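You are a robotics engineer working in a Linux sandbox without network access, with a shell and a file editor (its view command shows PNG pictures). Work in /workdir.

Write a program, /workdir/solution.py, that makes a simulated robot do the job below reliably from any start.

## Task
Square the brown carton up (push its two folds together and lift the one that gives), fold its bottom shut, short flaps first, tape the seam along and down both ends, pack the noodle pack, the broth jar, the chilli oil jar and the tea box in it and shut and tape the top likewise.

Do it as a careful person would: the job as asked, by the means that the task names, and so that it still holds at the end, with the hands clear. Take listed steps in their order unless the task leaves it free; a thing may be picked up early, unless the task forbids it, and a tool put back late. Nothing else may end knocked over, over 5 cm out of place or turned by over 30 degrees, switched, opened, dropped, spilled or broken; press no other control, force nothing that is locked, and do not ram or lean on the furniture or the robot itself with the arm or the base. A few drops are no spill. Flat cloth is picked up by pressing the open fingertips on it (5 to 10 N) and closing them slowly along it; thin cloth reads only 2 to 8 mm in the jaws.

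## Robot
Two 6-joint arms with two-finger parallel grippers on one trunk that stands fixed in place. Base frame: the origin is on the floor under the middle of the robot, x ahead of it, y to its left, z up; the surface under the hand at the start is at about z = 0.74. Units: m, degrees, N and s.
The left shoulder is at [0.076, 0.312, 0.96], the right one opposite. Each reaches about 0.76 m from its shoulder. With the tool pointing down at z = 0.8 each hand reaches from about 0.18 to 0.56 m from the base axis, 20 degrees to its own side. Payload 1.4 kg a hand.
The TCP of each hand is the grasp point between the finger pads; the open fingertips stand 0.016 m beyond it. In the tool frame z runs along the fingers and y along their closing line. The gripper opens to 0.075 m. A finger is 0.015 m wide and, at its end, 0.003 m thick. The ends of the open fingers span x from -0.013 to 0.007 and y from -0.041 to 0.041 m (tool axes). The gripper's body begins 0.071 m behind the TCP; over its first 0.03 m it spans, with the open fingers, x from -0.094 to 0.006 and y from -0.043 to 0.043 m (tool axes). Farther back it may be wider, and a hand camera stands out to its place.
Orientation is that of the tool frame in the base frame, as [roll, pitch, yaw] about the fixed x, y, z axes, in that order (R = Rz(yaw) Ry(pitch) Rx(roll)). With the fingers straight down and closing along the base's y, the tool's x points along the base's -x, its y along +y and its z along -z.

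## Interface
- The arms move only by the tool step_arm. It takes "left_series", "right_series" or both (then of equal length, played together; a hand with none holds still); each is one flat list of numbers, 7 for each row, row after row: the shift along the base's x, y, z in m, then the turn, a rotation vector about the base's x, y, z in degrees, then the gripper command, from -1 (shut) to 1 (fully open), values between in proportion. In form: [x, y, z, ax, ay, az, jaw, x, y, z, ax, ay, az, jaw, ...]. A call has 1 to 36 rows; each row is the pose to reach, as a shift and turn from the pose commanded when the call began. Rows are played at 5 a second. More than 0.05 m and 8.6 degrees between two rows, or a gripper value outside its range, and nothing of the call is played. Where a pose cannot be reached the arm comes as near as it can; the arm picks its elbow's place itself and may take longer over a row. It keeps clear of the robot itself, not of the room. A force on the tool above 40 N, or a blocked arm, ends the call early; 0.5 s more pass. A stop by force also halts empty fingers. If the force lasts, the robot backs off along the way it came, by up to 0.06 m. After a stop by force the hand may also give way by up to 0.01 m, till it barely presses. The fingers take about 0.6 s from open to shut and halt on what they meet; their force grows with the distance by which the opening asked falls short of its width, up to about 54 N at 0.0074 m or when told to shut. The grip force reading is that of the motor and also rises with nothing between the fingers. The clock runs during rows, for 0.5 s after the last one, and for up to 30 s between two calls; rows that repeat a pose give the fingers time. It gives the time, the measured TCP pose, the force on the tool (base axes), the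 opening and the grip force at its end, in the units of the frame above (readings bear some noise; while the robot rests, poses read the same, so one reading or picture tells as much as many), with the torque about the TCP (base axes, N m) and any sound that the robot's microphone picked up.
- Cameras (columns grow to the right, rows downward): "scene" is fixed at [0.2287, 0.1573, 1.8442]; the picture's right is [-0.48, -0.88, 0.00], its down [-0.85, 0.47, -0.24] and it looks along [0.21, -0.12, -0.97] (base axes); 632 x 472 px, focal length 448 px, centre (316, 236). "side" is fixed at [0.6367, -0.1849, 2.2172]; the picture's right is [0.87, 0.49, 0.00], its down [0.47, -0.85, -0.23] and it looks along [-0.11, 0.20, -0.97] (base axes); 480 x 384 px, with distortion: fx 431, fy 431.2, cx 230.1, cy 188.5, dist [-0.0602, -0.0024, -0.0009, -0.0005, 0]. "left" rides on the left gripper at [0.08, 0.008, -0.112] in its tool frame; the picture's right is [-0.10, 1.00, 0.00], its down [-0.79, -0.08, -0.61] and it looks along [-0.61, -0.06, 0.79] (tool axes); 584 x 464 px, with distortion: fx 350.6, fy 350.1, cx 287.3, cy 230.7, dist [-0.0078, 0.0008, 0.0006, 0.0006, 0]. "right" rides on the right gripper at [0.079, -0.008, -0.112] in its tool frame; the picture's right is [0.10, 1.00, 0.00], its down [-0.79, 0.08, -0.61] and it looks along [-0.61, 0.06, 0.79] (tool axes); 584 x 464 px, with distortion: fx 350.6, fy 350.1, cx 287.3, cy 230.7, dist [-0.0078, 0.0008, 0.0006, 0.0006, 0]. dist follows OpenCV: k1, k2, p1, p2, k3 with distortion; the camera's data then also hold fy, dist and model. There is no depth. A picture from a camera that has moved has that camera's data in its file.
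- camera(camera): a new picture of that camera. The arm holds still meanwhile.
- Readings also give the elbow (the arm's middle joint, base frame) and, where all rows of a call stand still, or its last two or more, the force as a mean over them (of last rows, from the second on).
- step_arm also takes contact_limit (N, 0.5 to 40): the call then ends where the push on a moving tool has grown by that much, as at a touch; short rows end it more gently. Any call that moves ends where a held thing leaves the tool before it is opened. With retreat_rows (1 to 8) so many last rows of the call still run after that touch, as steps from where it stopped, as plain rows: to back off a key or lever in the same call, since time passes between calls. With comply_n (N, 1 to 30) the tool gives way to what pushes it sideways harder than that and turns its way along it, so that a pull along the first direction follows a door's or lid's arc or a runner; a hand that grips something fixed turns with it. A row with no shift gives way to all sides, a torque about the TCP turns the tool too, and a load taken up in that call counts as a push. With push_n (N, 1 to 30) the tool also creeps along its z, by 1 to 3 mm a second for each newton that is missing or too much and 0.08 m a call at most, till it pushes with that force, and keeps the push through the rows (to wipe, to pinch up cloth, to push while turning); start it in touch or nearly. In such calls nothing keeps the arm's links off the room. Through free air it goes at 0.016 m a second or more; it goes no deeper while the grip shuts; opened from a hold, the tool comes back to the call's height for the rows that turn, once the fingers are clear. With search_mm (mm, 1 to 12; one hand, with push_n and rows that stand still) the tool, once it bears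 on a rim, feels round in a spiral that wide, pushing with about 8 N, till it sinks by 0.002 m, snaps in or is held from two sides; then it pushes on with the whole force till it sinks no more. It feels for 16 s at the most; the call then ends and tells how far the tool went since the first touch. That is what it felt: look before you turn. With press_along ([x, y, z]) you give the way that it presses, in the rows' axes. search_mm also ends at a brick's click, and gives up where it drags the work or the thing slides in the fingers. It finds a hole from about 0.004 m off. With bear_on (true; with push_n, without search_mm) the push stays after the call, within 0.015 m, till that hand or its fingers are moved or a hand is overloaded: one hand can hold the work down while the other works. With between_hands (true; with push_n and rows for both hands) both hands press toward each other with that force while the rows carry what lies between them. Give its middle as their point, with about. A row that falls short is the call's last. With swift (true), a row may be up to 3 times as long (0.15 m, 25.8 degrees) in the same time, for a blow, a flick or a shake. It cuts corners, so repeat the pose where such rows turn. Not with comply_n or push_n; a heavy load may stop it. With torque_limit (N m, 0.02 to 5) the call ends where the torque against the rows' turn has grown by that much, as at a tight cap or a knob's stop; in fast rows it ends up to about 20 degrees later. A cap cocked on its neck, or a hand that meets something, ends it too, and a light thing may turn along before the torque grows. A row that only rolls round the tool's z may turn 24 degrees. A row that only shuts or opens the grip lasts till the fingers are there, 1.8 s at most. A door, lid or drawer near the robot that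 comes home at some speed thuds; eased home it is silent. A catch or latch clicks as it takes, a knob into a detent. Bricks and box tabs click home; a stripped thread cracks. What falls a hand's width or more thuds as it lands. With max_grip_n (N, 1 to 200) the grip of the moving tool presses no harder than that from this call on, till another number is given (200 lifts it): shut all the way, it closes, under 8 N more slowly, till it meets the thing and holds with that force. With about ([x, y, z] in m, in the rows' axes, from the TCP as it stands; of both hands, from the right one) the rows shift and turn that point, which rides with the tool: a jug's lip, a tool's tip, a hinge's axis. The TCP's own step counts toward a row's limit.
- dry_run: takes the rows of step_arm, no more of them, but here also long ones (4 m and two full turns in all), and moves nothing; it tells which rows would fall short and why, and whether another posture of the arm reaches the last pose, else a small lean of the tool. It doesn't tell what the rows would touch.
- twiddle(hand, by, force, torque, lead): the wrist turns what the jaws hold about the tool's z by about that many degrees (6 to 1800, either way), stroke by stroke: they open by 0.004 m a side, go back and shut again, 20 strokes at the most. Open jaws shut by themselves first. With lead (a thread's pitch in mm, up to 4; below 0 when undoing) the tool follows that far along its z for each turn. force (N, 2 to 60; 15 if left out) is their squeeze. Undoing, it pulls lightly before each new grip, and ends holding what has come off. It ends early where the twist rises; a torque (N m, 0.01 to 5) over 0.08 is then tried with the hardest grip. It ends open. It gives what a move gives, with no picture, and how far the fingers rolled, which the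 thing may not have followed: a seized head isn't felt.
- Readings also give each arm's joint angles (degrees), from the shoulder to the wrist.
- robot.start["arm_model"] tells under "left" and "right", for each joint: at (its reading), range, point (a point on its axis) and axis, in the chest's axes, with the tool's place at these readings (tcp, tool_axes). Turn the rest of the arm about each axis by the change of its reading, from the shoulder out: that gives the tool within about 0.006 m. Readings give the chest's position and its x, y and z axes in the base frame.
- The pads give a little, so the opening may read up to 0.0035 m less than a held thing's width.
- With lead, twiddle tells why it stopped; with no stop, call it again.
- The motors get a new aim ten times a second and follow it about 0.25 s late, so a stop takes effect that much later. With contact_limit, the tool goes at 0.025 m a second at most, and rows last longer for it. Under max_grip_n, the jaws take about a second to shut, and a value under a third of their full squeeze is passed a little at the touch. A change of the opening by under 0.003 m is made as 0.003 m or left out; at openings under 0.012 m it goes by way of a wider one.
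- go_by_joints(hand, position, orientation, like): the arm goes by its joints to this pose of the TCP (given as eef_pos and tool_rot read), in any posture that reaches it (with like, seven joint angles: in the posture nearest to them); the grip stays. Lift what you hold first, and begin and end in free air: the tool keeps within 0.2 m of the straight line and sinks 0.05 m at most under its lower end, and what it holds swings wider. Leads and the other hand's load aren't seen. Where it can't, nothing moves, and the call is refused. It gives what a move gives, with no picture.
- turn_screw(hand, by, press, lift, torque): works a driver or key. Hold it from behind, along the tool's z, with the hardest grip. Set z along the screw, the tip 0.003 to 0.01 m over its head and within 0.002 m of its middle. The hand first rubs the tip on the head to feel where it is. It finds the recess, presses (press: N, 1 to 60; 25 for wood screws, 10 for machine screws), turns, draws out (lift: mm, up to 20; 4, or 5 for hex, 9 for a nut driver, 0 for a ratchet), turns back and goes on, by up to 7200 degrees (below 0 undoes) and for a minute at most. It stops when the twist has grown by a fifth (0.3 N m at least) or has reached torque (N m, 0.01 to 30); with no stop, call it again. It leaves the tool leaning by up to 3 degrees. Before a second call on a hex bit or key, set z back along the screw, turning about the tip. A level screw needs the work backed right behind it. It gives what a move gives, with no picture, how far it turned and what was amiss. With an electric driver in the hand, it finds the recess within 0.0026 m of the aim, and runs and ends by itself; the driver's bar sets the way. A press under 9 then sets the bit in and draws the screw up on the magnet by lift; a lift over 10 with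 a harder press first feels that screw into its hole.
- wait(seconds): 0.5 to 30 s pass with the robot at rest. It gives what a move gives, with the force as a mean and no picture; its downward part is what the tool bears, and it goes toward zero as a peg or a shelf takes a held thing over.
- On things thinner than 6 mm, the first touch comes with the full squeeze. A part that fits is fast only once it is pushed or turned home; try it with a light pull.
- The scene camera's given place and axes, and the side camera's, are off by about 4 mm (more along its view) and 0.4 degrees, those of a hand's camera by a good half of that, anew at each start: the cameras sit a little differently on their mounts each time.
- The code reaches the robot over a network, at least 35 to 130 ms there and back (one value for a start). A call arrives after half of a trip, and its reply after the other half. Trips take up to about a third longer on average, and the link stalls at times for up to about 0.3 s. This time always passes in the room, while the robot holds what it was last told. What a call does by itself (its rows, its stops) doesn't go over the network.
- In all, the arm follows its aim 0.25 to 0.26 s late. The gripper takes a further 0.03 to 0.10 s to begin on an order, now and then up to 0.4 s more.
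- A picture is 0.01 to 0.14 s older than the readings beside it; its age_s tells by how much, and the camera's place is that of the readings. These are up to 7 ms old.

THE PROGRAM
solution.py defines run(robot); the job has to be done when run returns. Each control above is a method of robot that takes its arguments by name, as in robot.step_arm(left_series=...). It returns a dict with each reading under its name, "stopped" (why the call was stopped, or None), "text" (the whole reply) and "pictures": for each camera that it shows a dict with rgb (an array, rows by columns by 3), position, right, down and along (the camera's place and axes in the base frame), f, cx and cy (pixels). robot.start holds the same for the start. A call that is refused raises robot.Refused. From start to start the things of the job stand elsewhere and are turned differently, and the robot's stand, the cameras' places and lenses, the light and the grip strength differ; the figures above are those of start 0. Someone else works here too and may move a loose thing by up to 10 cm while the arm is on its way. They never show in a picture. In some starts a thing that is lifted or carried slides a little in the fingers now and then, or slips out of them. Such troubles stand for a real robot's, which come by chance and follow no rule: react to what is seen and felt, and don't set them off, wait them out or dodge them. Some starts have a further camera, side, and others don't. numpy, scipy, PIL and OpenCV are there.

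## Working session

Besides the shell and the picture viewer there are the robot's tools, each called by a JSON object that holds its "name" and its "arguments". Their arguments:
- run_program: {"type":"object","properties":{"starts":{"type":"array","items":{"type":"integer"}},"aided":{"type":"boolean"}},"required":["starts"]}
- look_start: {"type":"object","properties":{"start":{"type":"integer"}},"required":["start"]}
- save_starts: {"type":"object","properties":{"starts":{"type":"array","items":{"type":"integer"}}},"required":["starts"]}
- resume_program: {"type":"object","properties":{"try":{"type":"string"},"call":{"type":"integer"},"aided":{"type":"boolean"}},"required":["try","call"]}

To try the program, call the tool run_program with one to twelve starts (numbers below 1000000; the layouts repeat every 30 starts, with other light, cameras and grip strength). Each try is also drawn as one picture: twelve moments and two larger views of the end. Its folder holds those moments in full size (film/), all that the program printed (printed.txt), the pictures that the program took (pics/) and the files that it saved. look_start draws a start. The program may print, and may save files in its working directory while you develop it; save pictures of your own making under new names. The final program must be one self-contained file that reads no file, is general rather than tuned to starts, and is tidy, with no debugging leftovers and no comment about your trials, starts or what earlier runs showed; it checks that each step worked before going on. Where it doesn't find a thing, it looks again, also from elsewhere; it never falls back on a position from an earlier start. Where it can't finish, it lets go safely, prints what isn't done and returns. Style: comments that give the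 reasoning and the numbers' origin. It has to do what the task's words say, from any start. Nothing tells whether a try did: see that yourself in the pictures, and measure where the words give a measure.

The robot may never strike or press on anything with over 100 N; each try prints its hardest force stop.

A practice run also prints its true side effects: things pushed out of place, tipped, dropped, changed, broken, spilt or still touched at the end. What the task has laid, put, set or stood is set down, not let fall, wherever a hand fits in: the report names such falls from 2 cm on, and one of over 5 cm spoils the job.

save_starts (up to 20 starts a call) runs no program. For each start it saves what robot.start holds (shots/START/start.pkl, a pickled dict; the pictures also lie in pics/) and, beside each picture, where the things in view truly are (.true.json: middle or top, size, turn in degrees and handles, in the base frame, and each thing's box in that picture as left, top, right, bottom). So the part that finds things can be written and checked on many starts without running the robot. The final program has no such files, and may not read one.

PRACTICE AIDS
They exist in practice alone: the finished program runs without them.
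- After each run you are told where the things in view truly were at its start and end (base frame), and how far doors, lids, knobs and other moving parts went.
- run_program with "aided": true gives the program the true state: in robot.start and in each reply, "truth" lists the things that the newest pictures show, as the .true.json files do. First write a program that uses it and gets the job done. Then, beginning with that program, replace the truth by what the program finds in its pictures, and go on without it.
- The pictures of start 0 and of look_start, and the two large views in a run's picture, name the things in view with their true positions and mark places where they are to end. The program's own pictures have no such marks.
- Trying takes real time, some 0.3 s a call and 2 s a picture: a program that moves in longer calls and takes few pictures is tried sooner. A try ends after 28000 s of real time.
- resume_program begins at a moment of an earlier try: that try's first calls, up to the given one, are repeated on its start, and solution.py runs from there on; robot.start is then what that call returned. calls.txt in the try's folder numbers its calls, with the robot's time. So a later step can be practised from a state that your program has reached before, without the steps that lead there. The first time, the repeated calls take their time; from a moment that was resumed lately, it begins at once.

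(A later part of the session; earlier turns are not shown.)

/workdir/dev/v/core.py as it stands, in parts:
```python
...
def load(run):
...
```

{"name": "run_program", "arguments": {"starts": [226,227,228,229,230,231,232,233,234,235,236,237]}}

```text
start 226: the program ran to its end; ended at 1215 s after 651 calls; force stops 0; side effects: none; picture: runs/108_start226/film.png
truly, at the start (base frame, m): noodle pack middle [0.331, 0.332, 0.761], turned 160.0 degrees; brown carton inside top [0.473, -0.009, 0.813], turned 150.0 degrees; broth jar middle [0.442, -0.238, 0.773], turned 91.0 degrees; chilli oil jar middle [0.523, -0.239, 0.769], turned -40.0 degrees; tea box middle [0.636, 0.339, 0.77], turned -116.0 degrees; brown carton right bottom flap middle [0.337, 0.115, 0.744], turned to -0.0 degrees (shut 90.0, open 0.0); brown carton back bottom flap middle [0.374, 0.098, 0.751], turned to 0.0 degrees (shut 90.0, open 0.0); brown carton right wall middle [0.298, 0.049, 0.744], turned to 2.0 degrees (shut 90.0, open 0.0); brown carton back wall middle [0.332, 0.028, 0.751], turned to 178.0 degrees (shut 90.0, open 0.0); brown carton back top flap middle [0.291, -0.042, 0.751], turned to 0.0 degrees (shut 90.0, open 0.0); brown carton front bottom flap middle [0.494, 0.027, 0.742], turned to 0.0 degrees (shut 90.0, open 0.0); brown carton left bottom flap middle [0.527, 0.004, 0.748], turned to 0.0 degrees (shut 90.0, open 0.0); brown carton left wall middle [0.488, -0.063, 0.748], turned to 2.0 degrees (shut 90.0, open 0.0); brown carton front top flap middle [0.412, -0.113, 0.742], turned to 0.0 degrees (shut 90.0, open 0.0); brown carton left top flap middle [0.448, -0.13, 0.748], turned to 0.0 degrees (shut 90.0, open 0.0); red tape gun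 middle [0.579, -0.395, 0.769], turned 12.0 degrees
truly, at the end (base frame, m): brown carton middle [0.52, 0.022, 0.787], turned -32.0 degrees; brown carton back wall middle [0.44, -0.097, 0.787], turned to 87.7 degrees (shut 90.0, open 0.0); red tape gun middle [0.584, -0.389, 0.769], turned 14.0 degrees; brown carton back top flap middle [0.459, -0.067, 0.833], turned to 90.3 degrees (shut 90.0, open 0.0); brown carton left wall middle [0.385, 0.021, 0.787], turned to 92.3 degrees (shut 90.0, open 0.0); brown carton right top flap middle [0.546, -0.077, 0.829], turned to 90.0 degrees (shut 90.0, open 0.0)
truly, parts that move: brown carton right bottom flap turns from 90 (shut) to 0 (open) degrees: -0 at the start, -0.1 to 162.4 on the way, 89.7 at the end; brown carton back bottom flap turns from 90 (shut) to 0 (open) degrees: 0 at the start, -15.5 to 90.9 on the way, 90 at the end; brown carton right wall turns from 90 (shut) to 0 (open) degrees: 2 at the start, 2 to 93.6 on the way, 92.3 at the end; brown carton back wall turns from 90 (shut) to 0 (open) degrees: 178 at the start, 45 to 178 on the way, 87.7 at the end; brown carton back top flap turns from 90 (shut) to 0 (open) degrees: 0 at the start, -0.7 to 90.3 on the way, 90.3 at the end; brown carton front bottom flap turns from 90 (shut) to 0 (open) degrees: 0 at the start, 0 to 90.6 on the way, 90 at the end; brown carton left bottom flap turns from 90 (shut) to 0 (open) degrees: 0 at the start, 0 to 162.6 on the way, 89.9 at the end; brown carton left wall turns from 90 (shut) to 0 (open) degrees: 2 at the start, 2 to 135 on the way, 92.3 at the end

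start 227: the program ran to its end; ended at 1296 s after 676 calls; force stops 0; side effects: none; picture: runs/108_start227/film.png
truly, at the start (base frame, m): noodle pack middle [0.467, 0.242, 0.761], turned -165.0 degrees; brown carton inside top [0.538, -0.014, 0.813], turned 160.0 degrees; broth jar middle [0.464, -0.204, 0.773], turned -81.0 degrees; chilli oil jar middle [0.611, -0.28, 0.769], turned 31.0 degrees; tea box middle [0.581, 0.191, 0.77], turned 126.0 degrees; brown carton right bottom flap middle [0.382, 0.084, 0.744], turned to -0.0 degrees (shut 90.0, open 0.0); brown carton back bottom flap middle [0.421, 0.074, 0.751], turned to 0.0 degrees (shut 90.0, open 0.0); brown carton right wall middle [0.356, 0.011, 0.744], turned to 2.0 degrees (shut 90.0, open 0.0); brown carton back wall middle [0.393, -0.003, 0.751], turned to 178.0 degrees (shut 90.0, open 0.0); brown carton right top flap middle [0.329, -0.062, 0.744], turned to -0.0 degrees (shut 90.0, open 0.0); brown carton back top flap middle [0.365, -0.079, 0.751], turned to 0.0 degrees (shut 90.0, open 0.0); brown carton front bottom flap middle [0.553, 0.025, 0.742], turned to 0.0 degrees (shut 90.0, open 0.0); brown carton left bottom flap middle [0.589, 0.008, 0.748], turned to 0.0 degrees (shut 90.0, open 0.0); brown carton left wall middle [0.562, -0.065, 0.748], turned to 2.0 degrees (shut 90.0, open 0.0); brown carton front top flap middle [0.497, -0.127, 0.742], turned to 0.0 degrees (shut 90.0, open 0.0); red tape gun middle [0.575, -0.472, 0.769], turned 30.0 degrees
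truly, at the end (base frame, m): brown carton middle [0.519, 0.026, 0.787], turned -31.0 degrees; red tape gun middle [0.575, -0.464, 0.769], turned 31.0 degrees; brown carton back wall middle [0.438, -0.093, 0.787], turned to 87.5 degrees (shut 90.0, open 0.0); brown carton back top flap middle [0.457, -0.062, 0.833], turned to 90.3 degrees (shut 90.0, open 0.0); brown carton left wall middle [0.383, 0.025, 0.787], turned to 92.5 degrees (shut 90.0, open 0.0)
truly, parts that move: brown carton right bottom flap turns from 90 (shut) to 0 (open) degrees: -0 at the start, -0.1 to 163 on the way, 89.7 at the end; brown carton back bottom flap turns from 90 (shut) to 0 (open) degrees: 0 at the start, -15.6 to 90.9 on the way, 90 at the end; brown carton right wall turns from 90 (shut) to 0 (open) degrees: 2 at the start, 2 to 97 on the way, 92.5 at the end; brown carton back wall turns from 90 (shut) to 0 (open) degrees: 178 at the start, 45 to 178 on the way, 87.5 at the end; brown carton right top flap turns from 90 (shut) to 0 (open) degrees: -0 at the start, -0.9 to 105.2 on the way, 90 at the end; brown carton back top flap turns from 90 (shut) to 0 (open) degrees: 0 at the start, -0.9 to 90.3 on the way, 90.3 at the end; brown carton front bottom flap turns from 90 (shut) to 0 (open) degrees: 0 at the start, 0 to 90.6 on the way, 90 at the end; brown carton left bottom flap turns from 90 (shut) to 0 (open) degrees: 0 at the start, 0 to 162 on the way, 89.7 at the end

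start 228: the program ran to its end; ended at 1226 s after 658 calls; force stops 0; side effects: none; picture: runs/108_start228/film.png
truly, at the start (base frame, m): brown carton middle [0.46, 0.141, 0.742], turned -88.0 degrees; noodle pack middle [0.333, 0.312, 0.761], turned 81.0 degrees; brown carton inside top [0.421, 0.139, 0.813], turned -88.0 degrees; broth jar middle [0.671, -0.142, 0.773], turned 14.0 degrees; chilli oil jar middle [0.466, -0.176, 0.769], turned 106.0 degrees; tea box middle [0.527, 0.438, 0.77], turned -81.0 degrees; brown carton left bottom flap middle [0.381, 0.178, 0.748], turned to 0.0 degrees (shut 90.0, open 0.0); brown carton front bottom flap middle [0.379, 0.138, 0.742], turned to 0.0 degrees (shut 90.0, open 0.0); brown carton left wall middle [0.459, 0.181, 0.748], turned to 2.0 degrees (shut 90.0, open 0.0); brown carton left top flap middle [0.536, 0.184, 0.748], turned to 0.0 degrees (shut 90.0, open 0.0); red tape gun middle [0.548, -0.378, 0.769], turned -9.0 degrees; brown carton front top flap middle [0.542, 0.144, 0.742], turned to 0.0 degrees (shut 90.0, open 0.0); brown carton back bottom flap middle [0.385, -0.002, 0.751], turned to 0.0 degrees (shut 90.0, open 0.0); brown carton back wall middle [0.466, 0.001, 0.751], turned to 178.0 degrees (shut 90.0, open 0.0); brown carton right bottom flap middle [0.391, -0.042, 0.744], turned to -0.0 degrees (shut 90.0, open 0.0); brown carton right wall middle [0.468, -0.039, 0.744], turned to 2.0 degrees (shut 90.0, open 0.0)
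truly, at the end (base frame, m): brown carton middle [0.523, 0.027, 0.787], turned -29.0 degrees; red tape gun middle [0.544, -0.375, 0.769], turned -8.0 degrees; brown carton back wall middle [0.447, -0.095, 0.787], turned to 87.4 degrees (shut 90.0, open 0.0); brown carton back top flap middle [0.464, -0.064, 0.833], turned to 90.3 degrees (shut 90.0, open 0.0)
truly, parts that move: brown carton left bottom flap turns from 90 (shut) to 0 (open) degrees: 0 at the start, 0 to 162 on the way, 89.7 at the end; brown carton front bottom flap turns from 90 (shut) to 0 (open) degrees: 0 at the start, -0.9 to 90.6 on the way, 90 at the end; brown carton left wall turns from 90 (shut) to 0 (open) degrees: 2 at the start, 2 to 135 on the way, 92.6 at the end; brown carton left top flap turns from 90 (shut) to 0 (open) degrees: 0 at the start, 0 to 105.9 on the way, 90 at the end; brown carton front top flap turns from 90 (shut) to 0 (open) degrees: 0 at the start, -0.5 to 90.4 on the way, 90.3 at the end; brown carton back bottom flap turns from 90 (shut) to 0 (open) degrees: 0 at the start, -16.3 to 90.9 on the way, 90 at the end; brown carton back wall turns from 90 (shut) to 0 (open) degrees: 178 at the start, 45 to 178 on the way, 87.4 at the end; brown carton right bottom flap turns from 90 (shut) to 0 (open) degrees: -0 at the start, -0.1 to 164.1 on the way, 89.7 at the end

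start 229: the program ran to its end; ended at 1305 s after 677 calls; force stops 0; side effects: none; picture: runs/108_start229/film.png
truly, at the start (base frame, m): brown carton middle [0.422, -0.087, 0.742], turned -2.0 degrees; noodle pack middle [0.332, 0.239, 0.761], turned 160.0 degrees; brown carton inside top [0.421, -0.127, 0.813], turned -2.0 degrees; broth jar middle [0.358, -0.261, 0.773], turned 33.0 degrees; chilli oil jar middle [0.6, -0.27, 0.769], turned 34.0 degrees; tea box middle [0.579, 0.298, 0.77], turned 37.0 degrees; brown carton left bottom flap middle [0.38, -0.164, 0.748], turned to 0.0 degrees (shut 90.0, open 0.0); brown carton front bottom flap middle [0.42, -0.169, 0.742], turned to 0.0 degrees (shut 90.0, open 0.0); brown carton left top flap middle [0.384, -0.009, 0.748], turned to 0.0 degrees (shut 90.0, open 0.0); brown carton left wall middle [0.382, -0.086, 0.748], turned to 2.0 degrees (shut 90.0, open 0.0); brown carton front top flap middle [0.424, -0.006, 0.742], turned to 0.0 degrees (shut 90.0, open 0.0); brown carton back bottom flap middle [0.559, -0.172, 0.751], turned to 0.0 degrees (shut 90.0, open 0.0); brown carton back wall middle [0.562, -0.091, 0.751], turned to 178.0 degrees (shut 90.0, open 0.0); brown carton back top flap middle [0.564, -0.01, 0.751], turned to 0.0 degrees (shut 90.0, open 0.0)
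truly, at the end (base frame, m): brown carton middle [0.517, 0.017, 0.787], turned -31.0 degrees; brown carton back wall middle [0.438, -0.103, 0.787], turned to 87.4 degrees (shut 90.0, open 0.0); brown carton back top flap middle [0.456, -0.072, 0.833], turned to 90.3 degrees (shut 90.0, open 0.0); brown carton right top flap middle [0.544, -0.081, 0.829], turned to 90.0 degrees (shut 90.0, open 0.0); brown carton left top flap middle [0.411, -0.005, 0.829], turned to 90.0 degrees (shut 90.0, open 0.0)
truly, parts that move: brown carton left bottom flap turns from 90 (shut) to 0 (open) degrees: 0 at the start, 0 to 162.7 on the way, 89.7 at the end; brown carton front bottom flap turns from 90 (shut) to 0 (open) degrees: 0 at the start, -0.3 to 90.6 on the way, 90 at the end; brown carton left top flap turns from 90 (shut) to 0 (open) degrees: 0 at the start, 0 to 106.6 on the way, 90 at the end; brown carton left wall turns from 90 (shut) to 0 (open) degrees: 2 at the start, 2 to 135 on the way, 92.6 at the end; brown carton front top flap turns from 90 (shut) to 0 (open) degrees: 0 at the start, -0.5 to 90.4 on the way, 90.3 at the end; brown carton back bottom flap turns from 90 (shut) to 0 (open) degrees: 0 at the start, -17.4 to 90.8 on the way, 90 at the end; brown carton back wall turns from 90 (shut) to 0 (open) degrees: 178 at the start, 45 to 178 on the way, 87.4 at the end; brown carton back top flap turns from 90 (shut) to 0 (open) degrees: 0 at the start, -1.4 to 90.3 on the way, 90.3 at the end

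start 230: the program ran to its end; ended at 1553 s after 855 calls; force stops 0; side effects: none; picture: runs/108_start230/film.png
truly, at the start (base frame, m): noodle pack middle [0.454, 0.402, 0.761], turned 144.0 degrees; brown carton inside top [0.502, 0.088, 0.813], turned -152.0 degrees; broth jar middle [0.583, -0.096, 0.773], turned 6.0 degrees; chilli oil jar middle [0.469, -0.209, 0.769], turned 135.0 degrees; tea box middle [0.598, 0.322, 0.77], turned -61.0 degrees; brown carton back bottom flap middle [0.359, 0.059, 0.751], turned to 0.0 degrees (shut 90.0, open 0.0); brown carton front bottom flap middle [0.483, 0.124, 0.742], turned to 0.0 degrees (shut 90.0, open 0.0); brown carton left bottom flap middle [0.52, 0.14, 0.748], turned to 0.0 degrees (shut 90.0, open 0.0); brown carton back wall middle [0.397, -0.013, 0.751], turned to 178.0 degrees (shut 90.0, open 0.0); brown carton left wall middle [0.556, 0.071, 0.748], turned to 2.0 degrees (shut 90.0, open 0.0); brown carton back top flap middle [0.435, -0.085, 0.751], turned to 0.0 degrees (shut 90.0, open 0.0); brown carton right top flap middle [0.398, -0.1, 0.744], turned to -0.0 degrees (shut 90.0, open 0.0); brown carton front top flap middle [0.559, -0.019, 0.742], turned to 0.0 degrees (shut 90.0, open 0.0); brown carton left top flap middle [0.592, 0.003, 0.748], turned to 0.0 degrees (shut 90.0, open 0.0)
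truly, at the end (base frame, m): brown carton middle [0.515, 0.024, 0.787], turned -30.0 degrees; brown carton back wall middle [0.438, -0.098, 0.787], turned to 87.5 degrees (shut 90.0, open 0.0); brown carton back top flap middle [0.456, -0.067, 0.833], turned to 90.3 degrees (shut 90.0, open 0.0); brown carton right top flap middle [0.544, -0.074, 0.829], turned to 90.0 degrees (shut 90.0, open 0.0); brown carton left top flap middle [0.41, -0.001, 0.829], turned to 90.0 degrees (shut 90.0, open 0.0)
truly, parts that move: brown carton back bottom flap turns from 90 (shut) to 0 (open) degrees: 0 at the start, -16.6 to 90.8 on the way, 90 at the end; brown carton front bottom flap turns from 90 (shut) to 0 (open) degrees: 0 at the start, -0.1 to 90.6 on the way, 90 at the end; brown carton left bottom flap turns from 90 (shut) to 0 (open) degrees: 0 at the start, 0 to 162 on the way, 89.7 at the end; brown carton back wall turns from 90 (shut) to 0 (open) degrees: 178 at the start, 45 to 178 on the way, 87.5 at the end; brown carton left wall turns from 90 (shut) to 0 (open) degrees: 2 at the start, 2 to 135 on the way, 92.5 at the end; brown carton back top flap turns from 90 (shut) to 0 (open) degrees: 0 at the start, -1.7 to 90.3 on the way, 90.3 at the end; brown carton right top flap turns from 90 (shut) to 0 (open) degrees: -0 at the start, -0.7 to 105.1 on the way, 90 at the end; brown carton front top flap turns from 90 (shut) to 0 (open) degrees: 0 at the start, -0.6 to 90.4 on the way, 90.3 at the end

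start 231: the program ran to its end; ended at 1241 s after 663 calls; force stops 0; side effects: none; picture: runs/108_start231/film.png
truly, at the start (base frame, m): brown carton middle [0.408, 0.015, 0.742], turned -122.0 degrees; noodle pack middle [0.625, 0.145, 0.761], turned 174.0 degrees; brown carton inside top [0.374, 0.036, 0.813], turned -122.0 degrees; broth jar middle [0.658, -0.233, 0.773], turned -65.0 degrees; chilli oil jar middle [0.572, -0.065, 0.769], turned -175.0 degrees; tea box middle [0.54, 0.249, 0.77], turned 119.0 degrees; brown carton back wall middle [0.333, -0.104, 0.751], turned to 178.0 degrees (shut 90.0, open 0.0); brown carton back bottom flap middle [0.265, -0.06, 0.751], turned to 0.0 degrees (shut 90.0, open 0.0); brown carton left bottom flap middle [0.364, 0.09, 0.748], turned to 0.0 degrees (shut 90.0, open 0.0); brown carton back top flap middle [0.402, -0.147, 0.751], turned to 0.0 degrees (shut 90.0, open 0.0); brown carton front bottom flap middle [0.339, 0.058, 0.742], turned to 0.0 degrees (shut 90.0, open 0.0); brown carton left wall middle [0.429, 0.049, 0.748], turned to 2.0 degrees (shut 90.0, open 0.0); brown carton front top flap middle [0.477, -0.029, 0.742], turned to 0.0 degrees (shut 90.0, open 0.0); brown carton left top flap middle [0.495, 0.007, 0.748], turned to 0.0 degrees (shut 90.0, open 0.0)
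truly, at the end (base frame, m): brown carton middle [0.516, 0.022, 0.787], turned -31.0 degrees; brown carton back wall middle [0.437, -0.098, 0.787], turned to 87.5 degrees (shut 90.0, open 0.0); brown carton back top flap middle [0.455, -0.067, 0.833], turned to 90.3 degrees (shut 90.0, open 0.0); red tape gun middle [0.594, -0.493, 0.769], turned 18.0 degrees; brown carton left wall middle [0.38, 0.019, 0.787], turned to 92.5 degrees (shut 90.0, open 0.0); brown carton right top flap middle [0.543, -0.076, 0.829], turned to 90.0 degrees (shut 90.0, open 0.0); brown carton left top flap middle [0.41, 0.0, 0.829], turned to 90.0 degrees (shut 90.0, open 0.0)
truly, parts that move: brown carton back wall turns from 90 (shut) to 0 (open) degrees: 178 at the start, 45 to 178 on the way, 87.5 at the end; brown carton back bottom flap turns from 90 (shut) to 0 (open) degrees: 0 at the start, -16.2 to 91 on the way, 90 at the end; brown carton left bottom flap turns from 90 (shut) to 0 (open) degrees: 0 at the start, 0 to 162.9 on the way, 89.7 at the end; brown carton back top flap turns from 90 (shut) to 0 (open) degrees: 0 at the start, -0.3 to 90.3 on the way, 90.3 at the end; brown carton front bottom flap turns from 90 (shut) to 0 (open) degrees: 0 at the start, -0.7 to 90.6 on the way, 90 at the end; brown carton left wall turns from 90 (shut) to 0 (open) degrees: 2 at the start, 2 to 135 on the way, 92.5 at the end; brown carton front top flap turns from 90 (shut) to 0 (open) degrees: 0 at the start, -0.1 to 90.4 on the way, 90.3 at the end; brown carton left top flap turns from 90 (shut) to 0 (open) degrees: 0 at the start, 0 to 105.8 on the way, 90 at the end

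start 232: the program ran to its end; ended at 1347 s after 727 calls; force stops 0; side effects: none; picture: runs/108_start232/film.png
truly, at the start (base frame, m): noodle pack middle [0.42, 0.3, 0.761], turned -169.0 degrees; brown carton inside top [0.432, 0.058, 0.813], turned 147.0 degrees; broth jar middle [0.491, -0.178, 0.773], turned -169.0 degrees; chilli oil jar middle [0.578, -0.185, 0.769], turned 158.0 degrees; tea box middle [0.461, 0.21, 0.77], turned 11.0 degrees; red tape gun middle [0.502, -0.318, 0.769], turned -10.0 degrees; brown carton right bottom flap middle [0.302, 0.189, 0.744], turned to -0.0 degrees (shut 90.0, open 0.0); brown carton back bottom flap middle [0.338, 0.17, 0.751], turned to 0.0 degrees (shut 90.0, open 0.0)
truly, at the end (base frame, m): brown carton middle [0.517, 0.023, 0.787], turned -31.0 degrees; red tape gun middle [0.507, -0.314, 0.769], turned -9.0 degrees; brown carton back wall middle [0.438, -0.096, 0.787], turned to 87.8 degrees (shut 90.0, open 0.0); brown carton back top flap middle [0.456, -0.066, 0.833], turned to 90.3 degrees (shut 90.0, open 0.0); brown carton right top flap middle [0.543, -0.075, 0.829], turned to 90.0 degrees (shut 90.0, open 0.0)
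truly, parts that move: brown carton right bottom flap turns from 90 (shut) to 0 (open) degrees: -0 at the start, -0.1 to 162.8 on the way, 89.7 at the end; brown carton back bottom flap turns from 90 (shut) to 0 (open) degrees: 0 at the start, -15.7 to 90.8 on the way, 90 at the end; brown carton back wall turns from 90 (shut) to 0 (open) degrees: 178 at the start, 45 to 178 on the way, 87.8 at the end; brown carton front bottom flap turns from 90 (shut) to 0 (open) degrees: 0 at the start, 0 to 90.6 on the way, 90 at the end; brown carton left top flap turns from 90 (shut) to 0 (open) degrees: 0 at the start, 0 to 106.7 on the way, 90 at the end; brown carton back top flap turns from 90 (shut) to 0 (open) degrees: 0 at the start, -2.2 to 90.3 on the way, 90.3 at the end; brown carton left bottom flap turns from 90 (shut) to 0 (open) degrees: 0 at the start, 0 to 162.4 on the way, 89.7 at the end; brown carton left wall turns from 90 (shut) to 0 (open) degrees: 2 at the start, 2 to 135 on the way, 92.2 at the end

start 233: the program ran to its end; ended at 1288 s after 697 calls; force stops 0; side effects: none; picture: runs/108_start233/film.png
truly, at the start (base frame, m): brown carton middle [0.434, 0.07, 0.742], turned -87.0 degrees; noodle pack middle [0.495, 0.293, 0.761], turned 142.0 degrees; brown carton inside top [0.394, 0.068, 0.813], turned -87.0 degrees; broth jar middle [0.527, -0.237, 0.773], turned 173.0 degrees; chilli oil jar middle [0.43, -0.215, 0.769], turned 142.0 degrees; tea box middle [0.633, 0.274, 0.77], turned 160.0 degrees; brown carton back bottom flap middle [0.36, -0.074, 0.751], turned to 0.0 degrees (shut 90.0, open 0.0); brown carton right bottom flap middle [0.366, -0.114, 0.744], turned to -0.0 degrees (shut 90.0, open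 0.0); brown carton back wall middle [0.441, -0.07, 0.751], turned to 178.0 degrees (shut 90.0, open 0.0); brown carton left bottom flap middle [0.354, 0.106, 0.748], turned to 0.0 degrees (shut 90.0, open 0.0); brown carton left wall middle [0.432, 0.11, 0.748], turned to 2.0 degrees (shut 90.0, open 0.0); brown carton front bottom flap middle [0.353, 0.065, 0.742], turned to 0.0 degrees (shut 90.0, open 0.0); brown carton back top flap middle [0.522, -0.066, 0.751], turned to 0.0 degrees (shut 90.0, open 0.0); brown carton right top flap middle [0.521, -0.106, 0.744], turned to -0.0 degrees (shut 90.0, open 0.0); brown carton left top flap middle [0.509, 0.114, 0.748], turned to 0.0 degrees (shut 90.0, open 0.0); brown carton front top flap middle [0.515, 0.074, 0.742], turned to 0.0 degrees (shut 90.0, open 0.0)
truly, at the end (base frame, m): brown carton middle [0.527, 0.019, 0.787], turned -32.0 degrees; red tape gun middle [0.548, -0.396, 0.769], turned 2.0 degrees; brown carton back wall middle [0.447, -0.1, 0.787], turned to 88.0 degrees (shut 90.0, open 0.0); brown carton back top flap middle [0.466, -0.07, 0.833], turned to 90.3 degrees (shut 90.0, open 0.0); brown carton right top flap middle [0.552, -0.08, 0.829], turned to 90.0 degrees (shut 90.0, open 0.0); brown carton left wall middle [0.392, 0.019, 0.787], turned to 92.0 degrees (shut 90.0, open 0.0)
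truly, parts that move: brown carton back bottom flap turns from 90 (shut) to 0 (open) degrees: 0 at the start, -14.7 to 90.9 on the way, 90 at the end; brown carton right bottom flap turns from 90 (shut) to 0 (open) degrees: -0 at the start, -0 to 163.3 on the way, 89.7 at the end; brown carton back wall turns from 90 (shut) to 0 (open) degrees: 178 at the start, 45 to 178 on the way, 88 at the end; brown carton left bottom flap turns from 90 (shut) to 0 (open) degrees: 0 at the start, 0 to 163.1 on the way, 89.7 at the end; brown carton left wall turns from 90 (shut) to 0 (open) degrees: 2 at the start, 2 to 135 on the way, 92 at the end; brown carton front bottom flap turns from 90 (shut) to 0 (open) degrees: 0 at the start, 0 to 90.7 on the way, 90 at the end; brown carton back top flap turns from 90 (shut) to 0 (open) degrees: 0 at the start, -1.3 to 90.3 on the way, 90.3 at the end; brown carton right top flap turns from 90 (shut) to 0 (open) degrees: -0 at the start, -0.8 to 105.1 on the way, 90 at the end

start 234: the program ran to its end; ended at 1211 s after 646 calls; force stops 0; side effects: none; picture: runs/108_start234/film.png
truly, at the start (base frame, m): noodle pack middle [0.442, 0.2, 0.761], turned -12.0 degrees; brown carton inside top [0.498, 0.017, 0.813], turned 176.0 degrees; broth jar middle [0.397, -0.344, 0.773], turned -15.0 degrees; chilli oil jar middle [0.498, -0.303, 0.769], turned -105.0 degrees; tea box middle [0.601, 0.164, 0.77], turned -54.0 degrees; red tape gun middle [0.453, -0.518, 0.769], turned 18.0 degrees; brown carton back bottom flap middle [0.361, 0.067, 0.751], turned to 0.0 degrees (shut 90.0, open 0.0)
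truly, at the end (base frame, m): brown carton middle [0.514, 0.02, 0.787], turned -32.0 degrees; red tape gun middle [0.458, -0.514, 0.769], turned 17.0 degrees; brown carton back wall middle [0.442, -0.104, 0.787], turned to 92.7 degrees (shut 90.0, open 0.0); brown carton back top flap middle [0.462, -0.074, 0.833], turned to 90.3 degrees (shut 90.0, open 0.0); brown carton right top flap middle [0.542, -0.084, 0.829], turned to 90.0 degrees (shut 90.0, open 0.0)
truly, parts that move: brown carton back bottom flap turns from 90 (shut) to 0 (open) degrees: 0 at the start, -15.4 to 90.9 on the way, 90 at the end; brown carton back top flap turns from 90 (shut) to 0 (open) degrees: 0 at the start, -0.6 to 90.3 on the way, 90.3 at the end; brown carton right top flap turns from 90 (shut) to 0 (open) degrees: -0 at the start, -1.5 to 105.1 on the way, 90 at the end; brown carton front top flap turns from 90 (shut) to 0 (open) degrees: 0 at the start, -0.8 to 90.4 on the way, 90.3 at the end; brown carton front bottom flap turns from 90 (shut) to 0 (open) degrees: 0 at the start, 0 to 90.6 on the way, 90 at the end; brown carton left bottom flap turns from 90 (shut) to 0 (open) degrees: 0 at the start, 0 to 161.6 on the way, 89.7 at the end; brown carton back wall turns from 90 (shut) to 0 (open) degrees: 178 at the start, 45 to 178 on the way, 92.7 at the end; brown carton left wall turns from 90 (shut) to 0 (open) degrees: 2 at the start, 2 to 135 on the way, 87.3 at the end

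start 235: the program ran to its end; ended at 1336 s after 736 calls; force stops 0; side effects: none; picture: runs/108_start235/film.png
truly, at the start (base frame, m): noodle pack middle [0.607, 0.41, 0.761], turned -171.0 degrees; brown carton inside top [0.514, 0.191, 0.813], turned -152.0 degrees; broth jar middle [0.579, -0.122, 0.773], turned -8.0 degrees; chilli oil jar middle [0.659, -0.085, 0.769], turned 111.0 degrees; tea box middle [0.407, 0.381, 0.77], turned -34.0 degrees; brown carton back bottom flap middle [0.371, 0.161, 0.751], turned to 0.0 degrees (shut 90.0, open 0.0); brown carton right bottom flap middle [0.338, 0.139, 0.744], turned to -0.0 degrees (shut 90.0, open 0.0); brown carton back wall middle [0.41, 0.09, 0.751], turned to 178.0 degrees (shut 90.0, open 0.0); brown carton front bottom flap middle [0.494, 0.228, 0.742], turned to 0.0 degrees (shut 90.0, open 0.0); brown carton right wall middle [0.375, 0.071, 0.744], turned to 2.0 degrees (shut 90.0, open 0.0); brown carton left bottom flap middle [0.531, 0.244, 0.748], turned to 0.0 degrees (shut 90.0, open 0.0); red tape gun middle [0.6, -0.364, 0.769], turned 29.0 degrees; brown carton left wall middle [0.568, 0.176, 0.748], turned to 2.0 degrees (shut 90.0, open 0.0); brown carton back top flap middle [0.449, 0.018, 0.751], turned to 0.0 degrees (shut 90.0, open 0.0); brown carton right top flap middle [0.412, 0.003, 0.744], turned to -0.0 degrees (shut 90.0, open 0.0); brown carton front top flap middle [0.572, 0.085, 0.742], turned to 0.0 degrees (shut 90.0, open 0.0)
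truly, at the end (base frame, m): brown carton middle [0.515, 0.022, 0.787], turned -33.0 degrees; brown carton back wall middle [0.443, -0.102, 0.787], turned to 92.7 degrees (shut 90.0, open 0.0); brown carton back top flap middle [0.462, -0.072, 0.833], turned to 90.3 degrees (shut 90.0, open 0.0); red tape gun middle [0.599, -0.36, 0.769], turned 29.0 degrees; brown carton right top flap middle [0.542, -0.083, 0.829], turned to 90.0 degrees (shut 90.0, open 0.0); brown carton left wall middle [0.385, 0.02, 0.787], turned to 87.3 degrees (shut 90.0, open 0.0); brown carton left top flap middle [0.416, 0.002, 0.829], turned to 90.0 degrees (shut 90.0, open 0.0)
truly, parts that move: brown carton back bottom flap turns from 90 (shut) to 0 (open) degrees: 0 at the start, -15.6 to 90.9 on the way, 90 at the end; brown carton right bottom flap turns from 90 (shut) to 0 (open) degrees: -0 at the start, -0 to 162.4 on the way, 89.7 at the end; brown carton back wall turns from 90 (shut) to 0 (open) degrees: 178 at the start, 45 to 178 on the way, 92.7 at the end; brown carton front bottom flap turns from 90 (shut) to 0 (open) degrees: 0 at the start, -0.1 to 90.6 on the way, 90 at the end; brown carton right wall turns from 90 (shut) to 0 (open) degrees: 2 at the start, 2 to 135 on the way, 87.3 at the end; brown carton left bottom flap turns from 90 (shut) to 0 (open) degrees: 0 at the start, 0 to 162.6 on the way, 89.7 at the end; brown carton left wall turns from 90 (shut) to 0 (open) degrees: 2 at the start, 2 to 135 on the way, 87.3 at the end; brown carton back top flap turns from 90 (shut) to 0 (open) degrees: 0 at the start, -0.4 to 90.3 on the way, 90.3 at the end

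start 236: the program ran to its end; ended at 1287 s after 674 calls; force stops 0; side effects: none; picture: runs/108_start236/film.png
truly, at the start (base frame, m): brown carton middle [0.513, 0.089, 0.742], turned -101.0 degrees; noodle pack middle [0.298, 0.135, 0.761], turned 180.0 degrees; brown carton inside top [0.474, 0.097, 0.813], turned -101.0 degrees; broth jar middle [0.579, -0.252, 0.773], turned -99.0 degrees; chilli oil jar middle [0.675, -0.073, 0.769], turned 12.0 degrees; tea box middle [0.539, 0.291, 0.77], turned 117.0 degrees; brown carton left bottom flap middle [0.445, 0.144, 0.748], turned to 0.0 degrees (shut 90.0, open 0.0); brown carton front bottom flap middle [0.433, 0.105, 0.742], turned to 0.0 degrees (shut 90.0, open 0.0); brown carton left wall middle [0.521, 0.128, 0.748], turned to 2.0 degrees (shut 90.0, open 0.0); brown carton back bottom flap middle [0.406, -0.032, 0.751], turned to 0.0 degrees (shut 90.0, open 0.0); brown carton left top flap middle [0.597, 0.113, 0.748], turned to 0.0 degrees (shut 90.0, open 0.0); red tape gun middle [0.573, -0.375, 0.769], turned 5.0 degrees; brown carton right bottom flap middle [0.402, -0.072, 0.744], turned to -0.0 degrees (shut 90.0, open 0.0); brown carton front top flap middle [0.593, 0.073, 0.742], turned to 0.0 degrees (shut 90.0, open 0.0); brown carton back wall middle [0.485, -0.048, 0.751], turned to 178.0 degrees (shut 90.0, open 0.0); brown carton right wall middle [0.477, -0.088, 0.744], turned to 2.0 degrees (shut 90.0, open 0.0)
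truly, at the end (base frame, m): brown carton middle [0.52, 0.022, 0.787], turned -31.0 degrees; red tape gun middle [0.571, -0.374, 0.769], turned 6.0 degrees; brown carton back wall middle [0.442, -0.099, 0.787], turned to 88.4 degrees (shut 90.0, open 0.0); brown carton back top flap middle [0.461, -0.068, 0.833], turned to 90.3 degrees (shut 90.0, open 0.0); brown carton right top flap middle [0.547, -0.077, 0.829], turned to 90.0 degrees (shut 90.0, open 0.0)
truly, parts that move: brown carton left bottom flap turns from 90 (shut) to 0 (open) degrees: 0 at the start, 0 to 162.3 on the way, 89.7 at the end; brown carton front bottom flap turns from 90 (shut) to 0 (open) degrees: 0 at the start, 0 to 90.7 on the way, 90 at the end; brown carton left wall turns from 90 (shut) to 0 (open) degrees: 2 at the start, 2 to 135 on the way, 91.6 at the end; brown carton back bottom flap turns from 90 (shut) to 0 (open) degrees: 0 at the start, -16.2 to 90.9 on the way, 90 at the end; brown carton left top flap turns from 90 (shut) to 0 (open) degrees: 0 at the start, 0 to 105.9 on the way, 90 at the end; brown carton right bottom flap turns from 90 (shut) to 0 (open) degrees: -0 at the start, -0 to 163.9 on the way, 89.7 at the end; brown carton front top flap turns from 90 (shut) to 0 (open) degrees: 0 at the start, 0 to 90.4 on the way, 90.3 at the end; brown carton back wall turns from 90 (shut) to 0 (open) degrees: 178 at the start, 45 to 178 on the way, 88.4 at the end

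start 237: the program ran to its end; ended at 1313 s after 699 calls; force stops 0; side effects: none; picture: runs/108_start237/film.png
truly, at the start (base frame, m): brown carton middle [0.508, 0.064, 0.742], turned -73.0 degrees; noodle pack middle [0.597, 0.342, 0.761], turned 18.0 degrees; brown carton inside top [0.47, 0.052, 0.813], turned -73.0 degrees; broth jar middle [0.367, -0.214, 0.773], turned -168.0 degrees; chilli oil jar middle [0.756, -0.259, 0.769], turned -105.0 degrees; tea box middle [0.431, 0.233, 0.77], turned 24.0 degrees; brown carton back bottom flap middle [0.471, -0.094, 0.751], turned to 0.0 degrees (shut 90.0, open 0.0); brown carton left bottom flap middle [0.422, 0.08, 0.748], turned to 0.0 degrees (shut 90.0, open 0.0); brown carton right bottom flap middle [0.487, -0.131, 0.744], turned to -0.0 degrees (shut 90.0, open 0.0); brown carton front bottom flap middle [0.43, 0.04, 0.742], turned to 0.0 degrees (shut 90.0, open 0.0); brown carton left wall middle [0.496, 0.102, 0.748], turned to 2.0 degrees (shut 90.0, open 0.0); brown carton back wall middle [0.549, -0.07, 0.751], turned to 178.0 degrees (shut 90.0, open 0.0); brown carton right wall middle [0.561, -0.109, 0.744], turned to 2.0 degrees (shut 90.0, open 0.0); brown carton left top flap middle [0.57, 0.125, 0.748], turned to 0.0 degrees (shut 90.0, open 0.0); brown carton front top flap middle [0.586, 0.088, 0.742], turned to 0.0 degrees (shut 90.0, open 0.0); brown carton back top flap middle [0.627, -0.046, 0.751], turned to 0.0 degrees (shut 90.0, open 0.0)
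truly, at the end (base frame, m): brown carton middle [0.523, 0.024, 0.787], turned -32.0 degrees; brown carton back wall middle [0.443, -0.095, 0.787], turned to 87.5 degrees (shut 90.0, open 0.0); brown carton back top flap middle [0.461, -0.065, 0.833], turned to 90.3 degrees (shut 90.0, open 0.0); brown carton right top flap middle [0.549, -0.074, 0.829], turned to 90.0 degrees (shut 90.0, open 0.0)
truly, parts that move: brown carton back bottom flap turns from 90 (shut) to 0 (open) degrees: 0 at the start, -15.8 to 90.9 on the way, 90 at the end; brown carton left bottom flap turns from 90 (shut) to 0 (open) degrees: 0 at the start, 0 to 163.2 on the way, 89.7 at the end; brown carton right bottom flap turns from 90 (shut) to 0 (open) degrees: -0 at the start, -0.1 to 163.1 on the way, 89.7 at the end; brown carton front bottom flap turns from 90 (shut) to 0 (open) degrees: 0 at the start, 0 to 90.6 on the way, 90 at the end; brown carton left wall turns from 90 (shut) to 0 (open) degrees: 2 at the start, 2 to 135 on the way, 92.5 at the end; brown carton back wall turns from 90 (shut) to 0 (open) degrees: 178 at the start, 45 to 178 on the way, 87.5 at the end; brown carton right wall turns from 90 (shut) to 0 (open) degrees: 2 at the start, 2 to 135 on the way, 92.5 at the end; brown carton left top flap turns from 90 (shut) to 0 (open) degrees: 0 at the start, 0 to 105.8 on the way, 90 at the end
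```

```bash
cd /workdir; for d in runs/108_start*; do echo "$d: $(cat $d/printed.txt | head -3)"; done; ls runs/108_start226/film; cmp solution.py old/final_108.py && echo same
```

```text
runs/108_start226: 
runs/108_start227: 
runs/108_start228: 
runs/108_start229: 
runs/108_start230: 
runs/108_start231: 
runs/108_start232: 
runs/108_start233: 
runs/108_start234: 
runs/108_start235: 
runs/108_start236: 
runs/108_start237: 
00_0s.png
01_97s.png
02_283s.png
03_460s.png
04_568s.png
05_700s.png
06_818s.png
07_887s.png
08_993s.png
09_1044s.png
10_1177s.png
11_1215s.png
same
```

View /workdir/runs/108_start230/film.png

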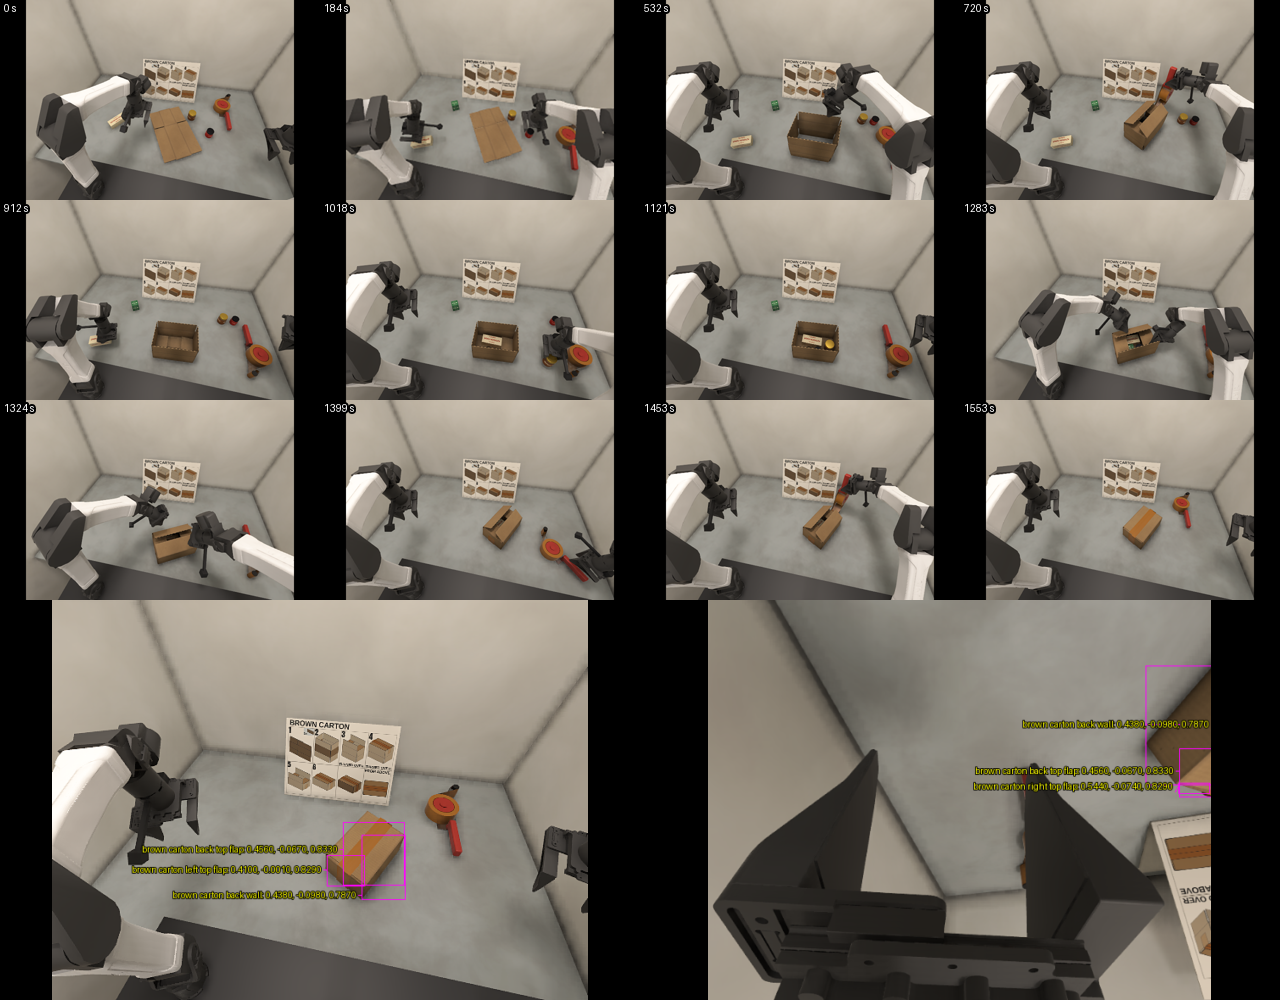

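```bash
cd /workdir && cat > dev/ends.py <<'E'
import glob,sys,cv2,numpy as np
run=sys.argv[1]; ims=[]
for d in sorted(glob.glob(f'/workdir/runs/{run}_start*')):
    f=sorted(glob.glob(d+'/film/11_*.png'))[0]; im=cv2.imread(f); H,W=im.shape[:2]
    c=im[int(H*.42):int(H*.85),int(W*.42):int(W*.82)]
    c=cv2.resize((255*(c/255.)**.8).astype(np.uint8),(400,320),interpolation=cv2.INTER_CUBIC)
    cv2.putText(c,d[-3:],(5,20),0,.7,(0,0,255),2); ims.append(c)
print(H,W)
while len(ims)%4: ims.append(ims[0]*0)
cv2.imwrite(f'/workdir/dev/img/ends_{run}.png',np.vstack([np.hstack(ims[i:i+4]) for i in range(0,len(ims),4)]))
E
python3 dev/ends.py 108; ls runs/108_start230/pics | grep png | wc -l;  ls runs/108_start230/pics | grep png | tail -40 | tr '\n' ' '; cat runs/108_start230/pics/$(ls runs/108_start230/pics | grep scene.json | tail -1)
```

```text
400 640
205
740_side.png 741_scene.png 755_scene.png 756_side.png 757_scene.png 758_side.png 766_right.png 767_left.png 771_right.png 777_right.png 782_scene.png 783_side.png 784_right.png 785_scene.png 786_side.png 792_right.png 798_right.png 806_scene.png 807_side.png 811_right.png 816_right.png 821_scene.png 822_side.png 823_right.png 824_scene.png 825_side.png 829_right.png 833_right.png 835_scene.png 836_side.png 840_right.png 845_scene.png 846_side.png 871_scene.png 872_side.png 873_side.png 877_right.png 881_right.png 889_side.png 890_scene.png {"position": [0.0324, 0.0154, 1.5044], "right": [0.1928, -0.9812, 0.0], "down": [-0.7259, -0.1426, -0.6729], "along": [0.6603, 0.1297, -0.7397], "f": 302.7, "cx": 316.0, "cy": 236.0, "age_s": 0.038}
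```

View /workdir/dev/img/ends_108.png

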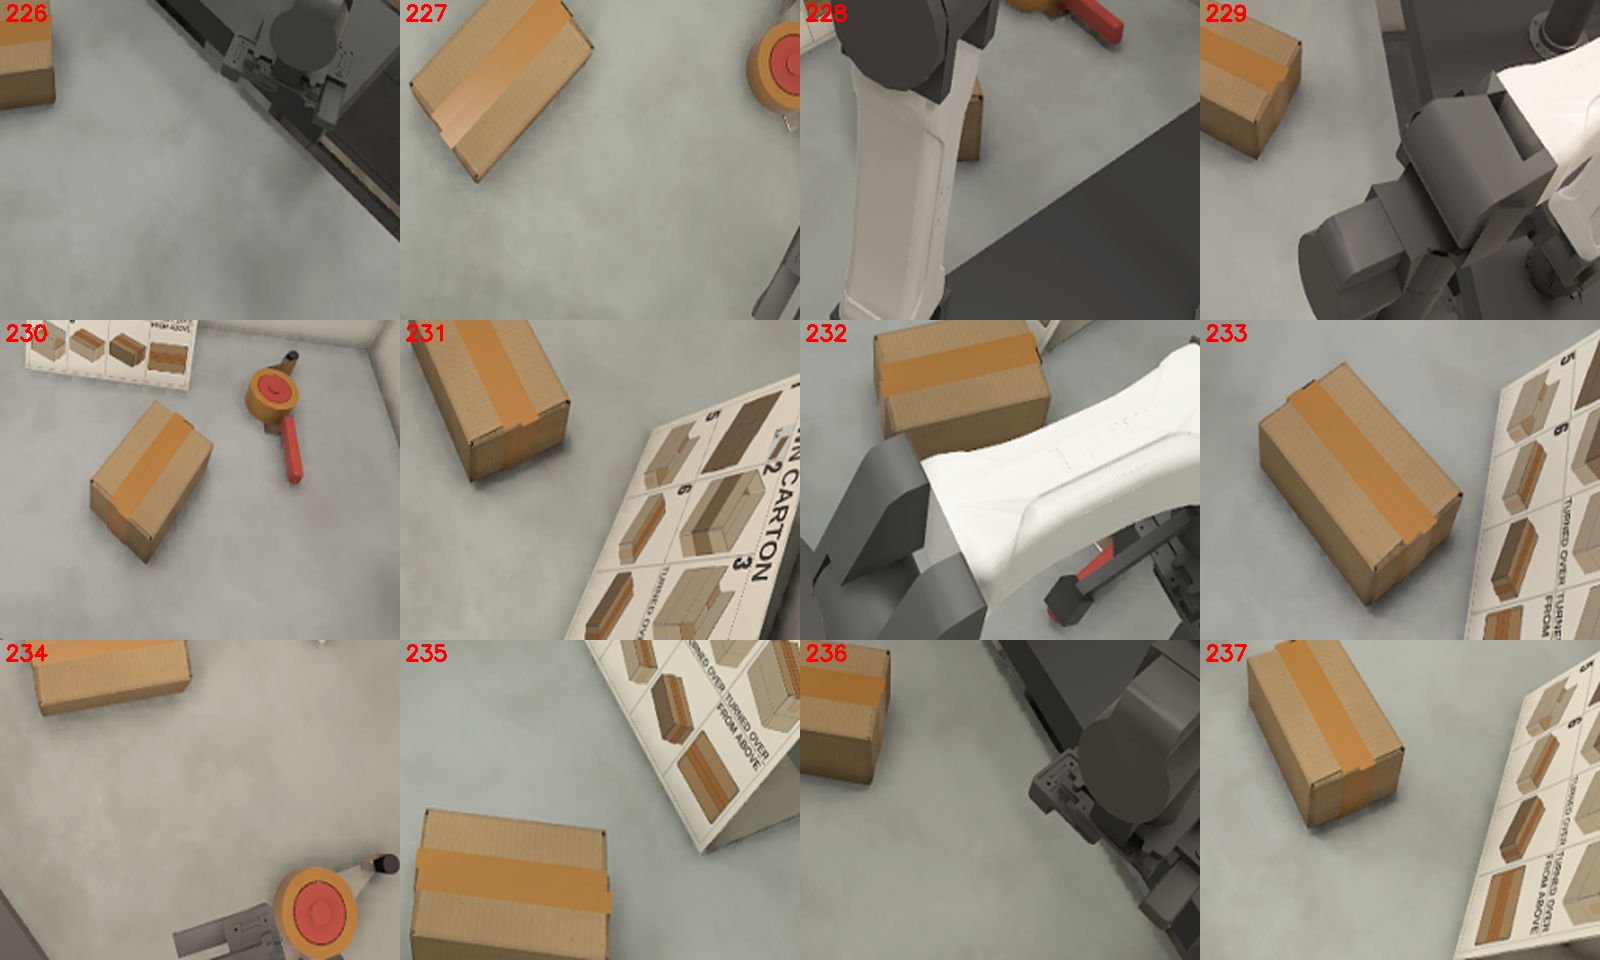

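```bash
cd /workdir && cat > dev/ends.py <<'E'
import glob,sys,cv2,json,numpy as np
run=sys.argv[1]
def crop(f,c,r,S=262):
    j=json.load(open(f[:-4]+'.json')); d=np.array(c)-j['position']; z=d@j['along']
    u,v=j['cx']+j['f']*(d@j['right'])/z, j['cy']+j['f']*(d@j['down'])/z; k=S/(2*r*j['f']/z)
    im=cv2.warpAffine(cv2.imread(f),np.array([[k,0,S/2-k*u],[0,k,S/2-k*v]]),(S,S),flags=cv2.INTER_CUBIC)
    return (255*(im/255.)**.8).astype(np.uint8)
def num(f): return int(f.split('/')[-1].split('_')[0])
rows=[]
for d in sorted(glob.glob(f'/workdir/runs/{run}_start*')):
    P={n:sorted(glob.glob(f'{d}/pics/*_{n}.png'),key=num) for n in ('scene','side')}
    ims=[crop(P[n][-1],(.48,-.04,.8),.16) if len(P[n])>1 else np.zeros((262,262,3),np.uint8) for n in P]
    # the last picture in which the yellow lid shows in the carton's place
    best=ims[0]*0; top=0
    for f in P['scene']+P['side']:
        im=crop(f,(.35,0,.79),.16); h=cv2.cvtColor(im,cv2.COLOR_BGR2HSV)[60:200,60:200]
        g=((h[...,0]>45)&(h[...,0]<90)&(h[...,1]>90)).sum(); y=((h[...,0]>19)&(h[...,0]<32)&(h[...,1]>140)).sum()
        if min(g,y)>top and num(f)>400: top,best=min(g,y),im
    ims.insert(0,best); cv2.putText(ims[0],d[-3:],(5,20),0,.7,(0,0,255),2); rows.append(np.hstack(ims))
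while len(rows)%2: rows.append(rows[0]*0)
cv2.imwrite(f'/workdir/dev/img/ends_{run}.png',np.vstack([np.hstack(rows[i:i+2]) for i in range(0,len(rows),2)]))
E
python3 dev/ends.py 108
```

```text
(no output)
```

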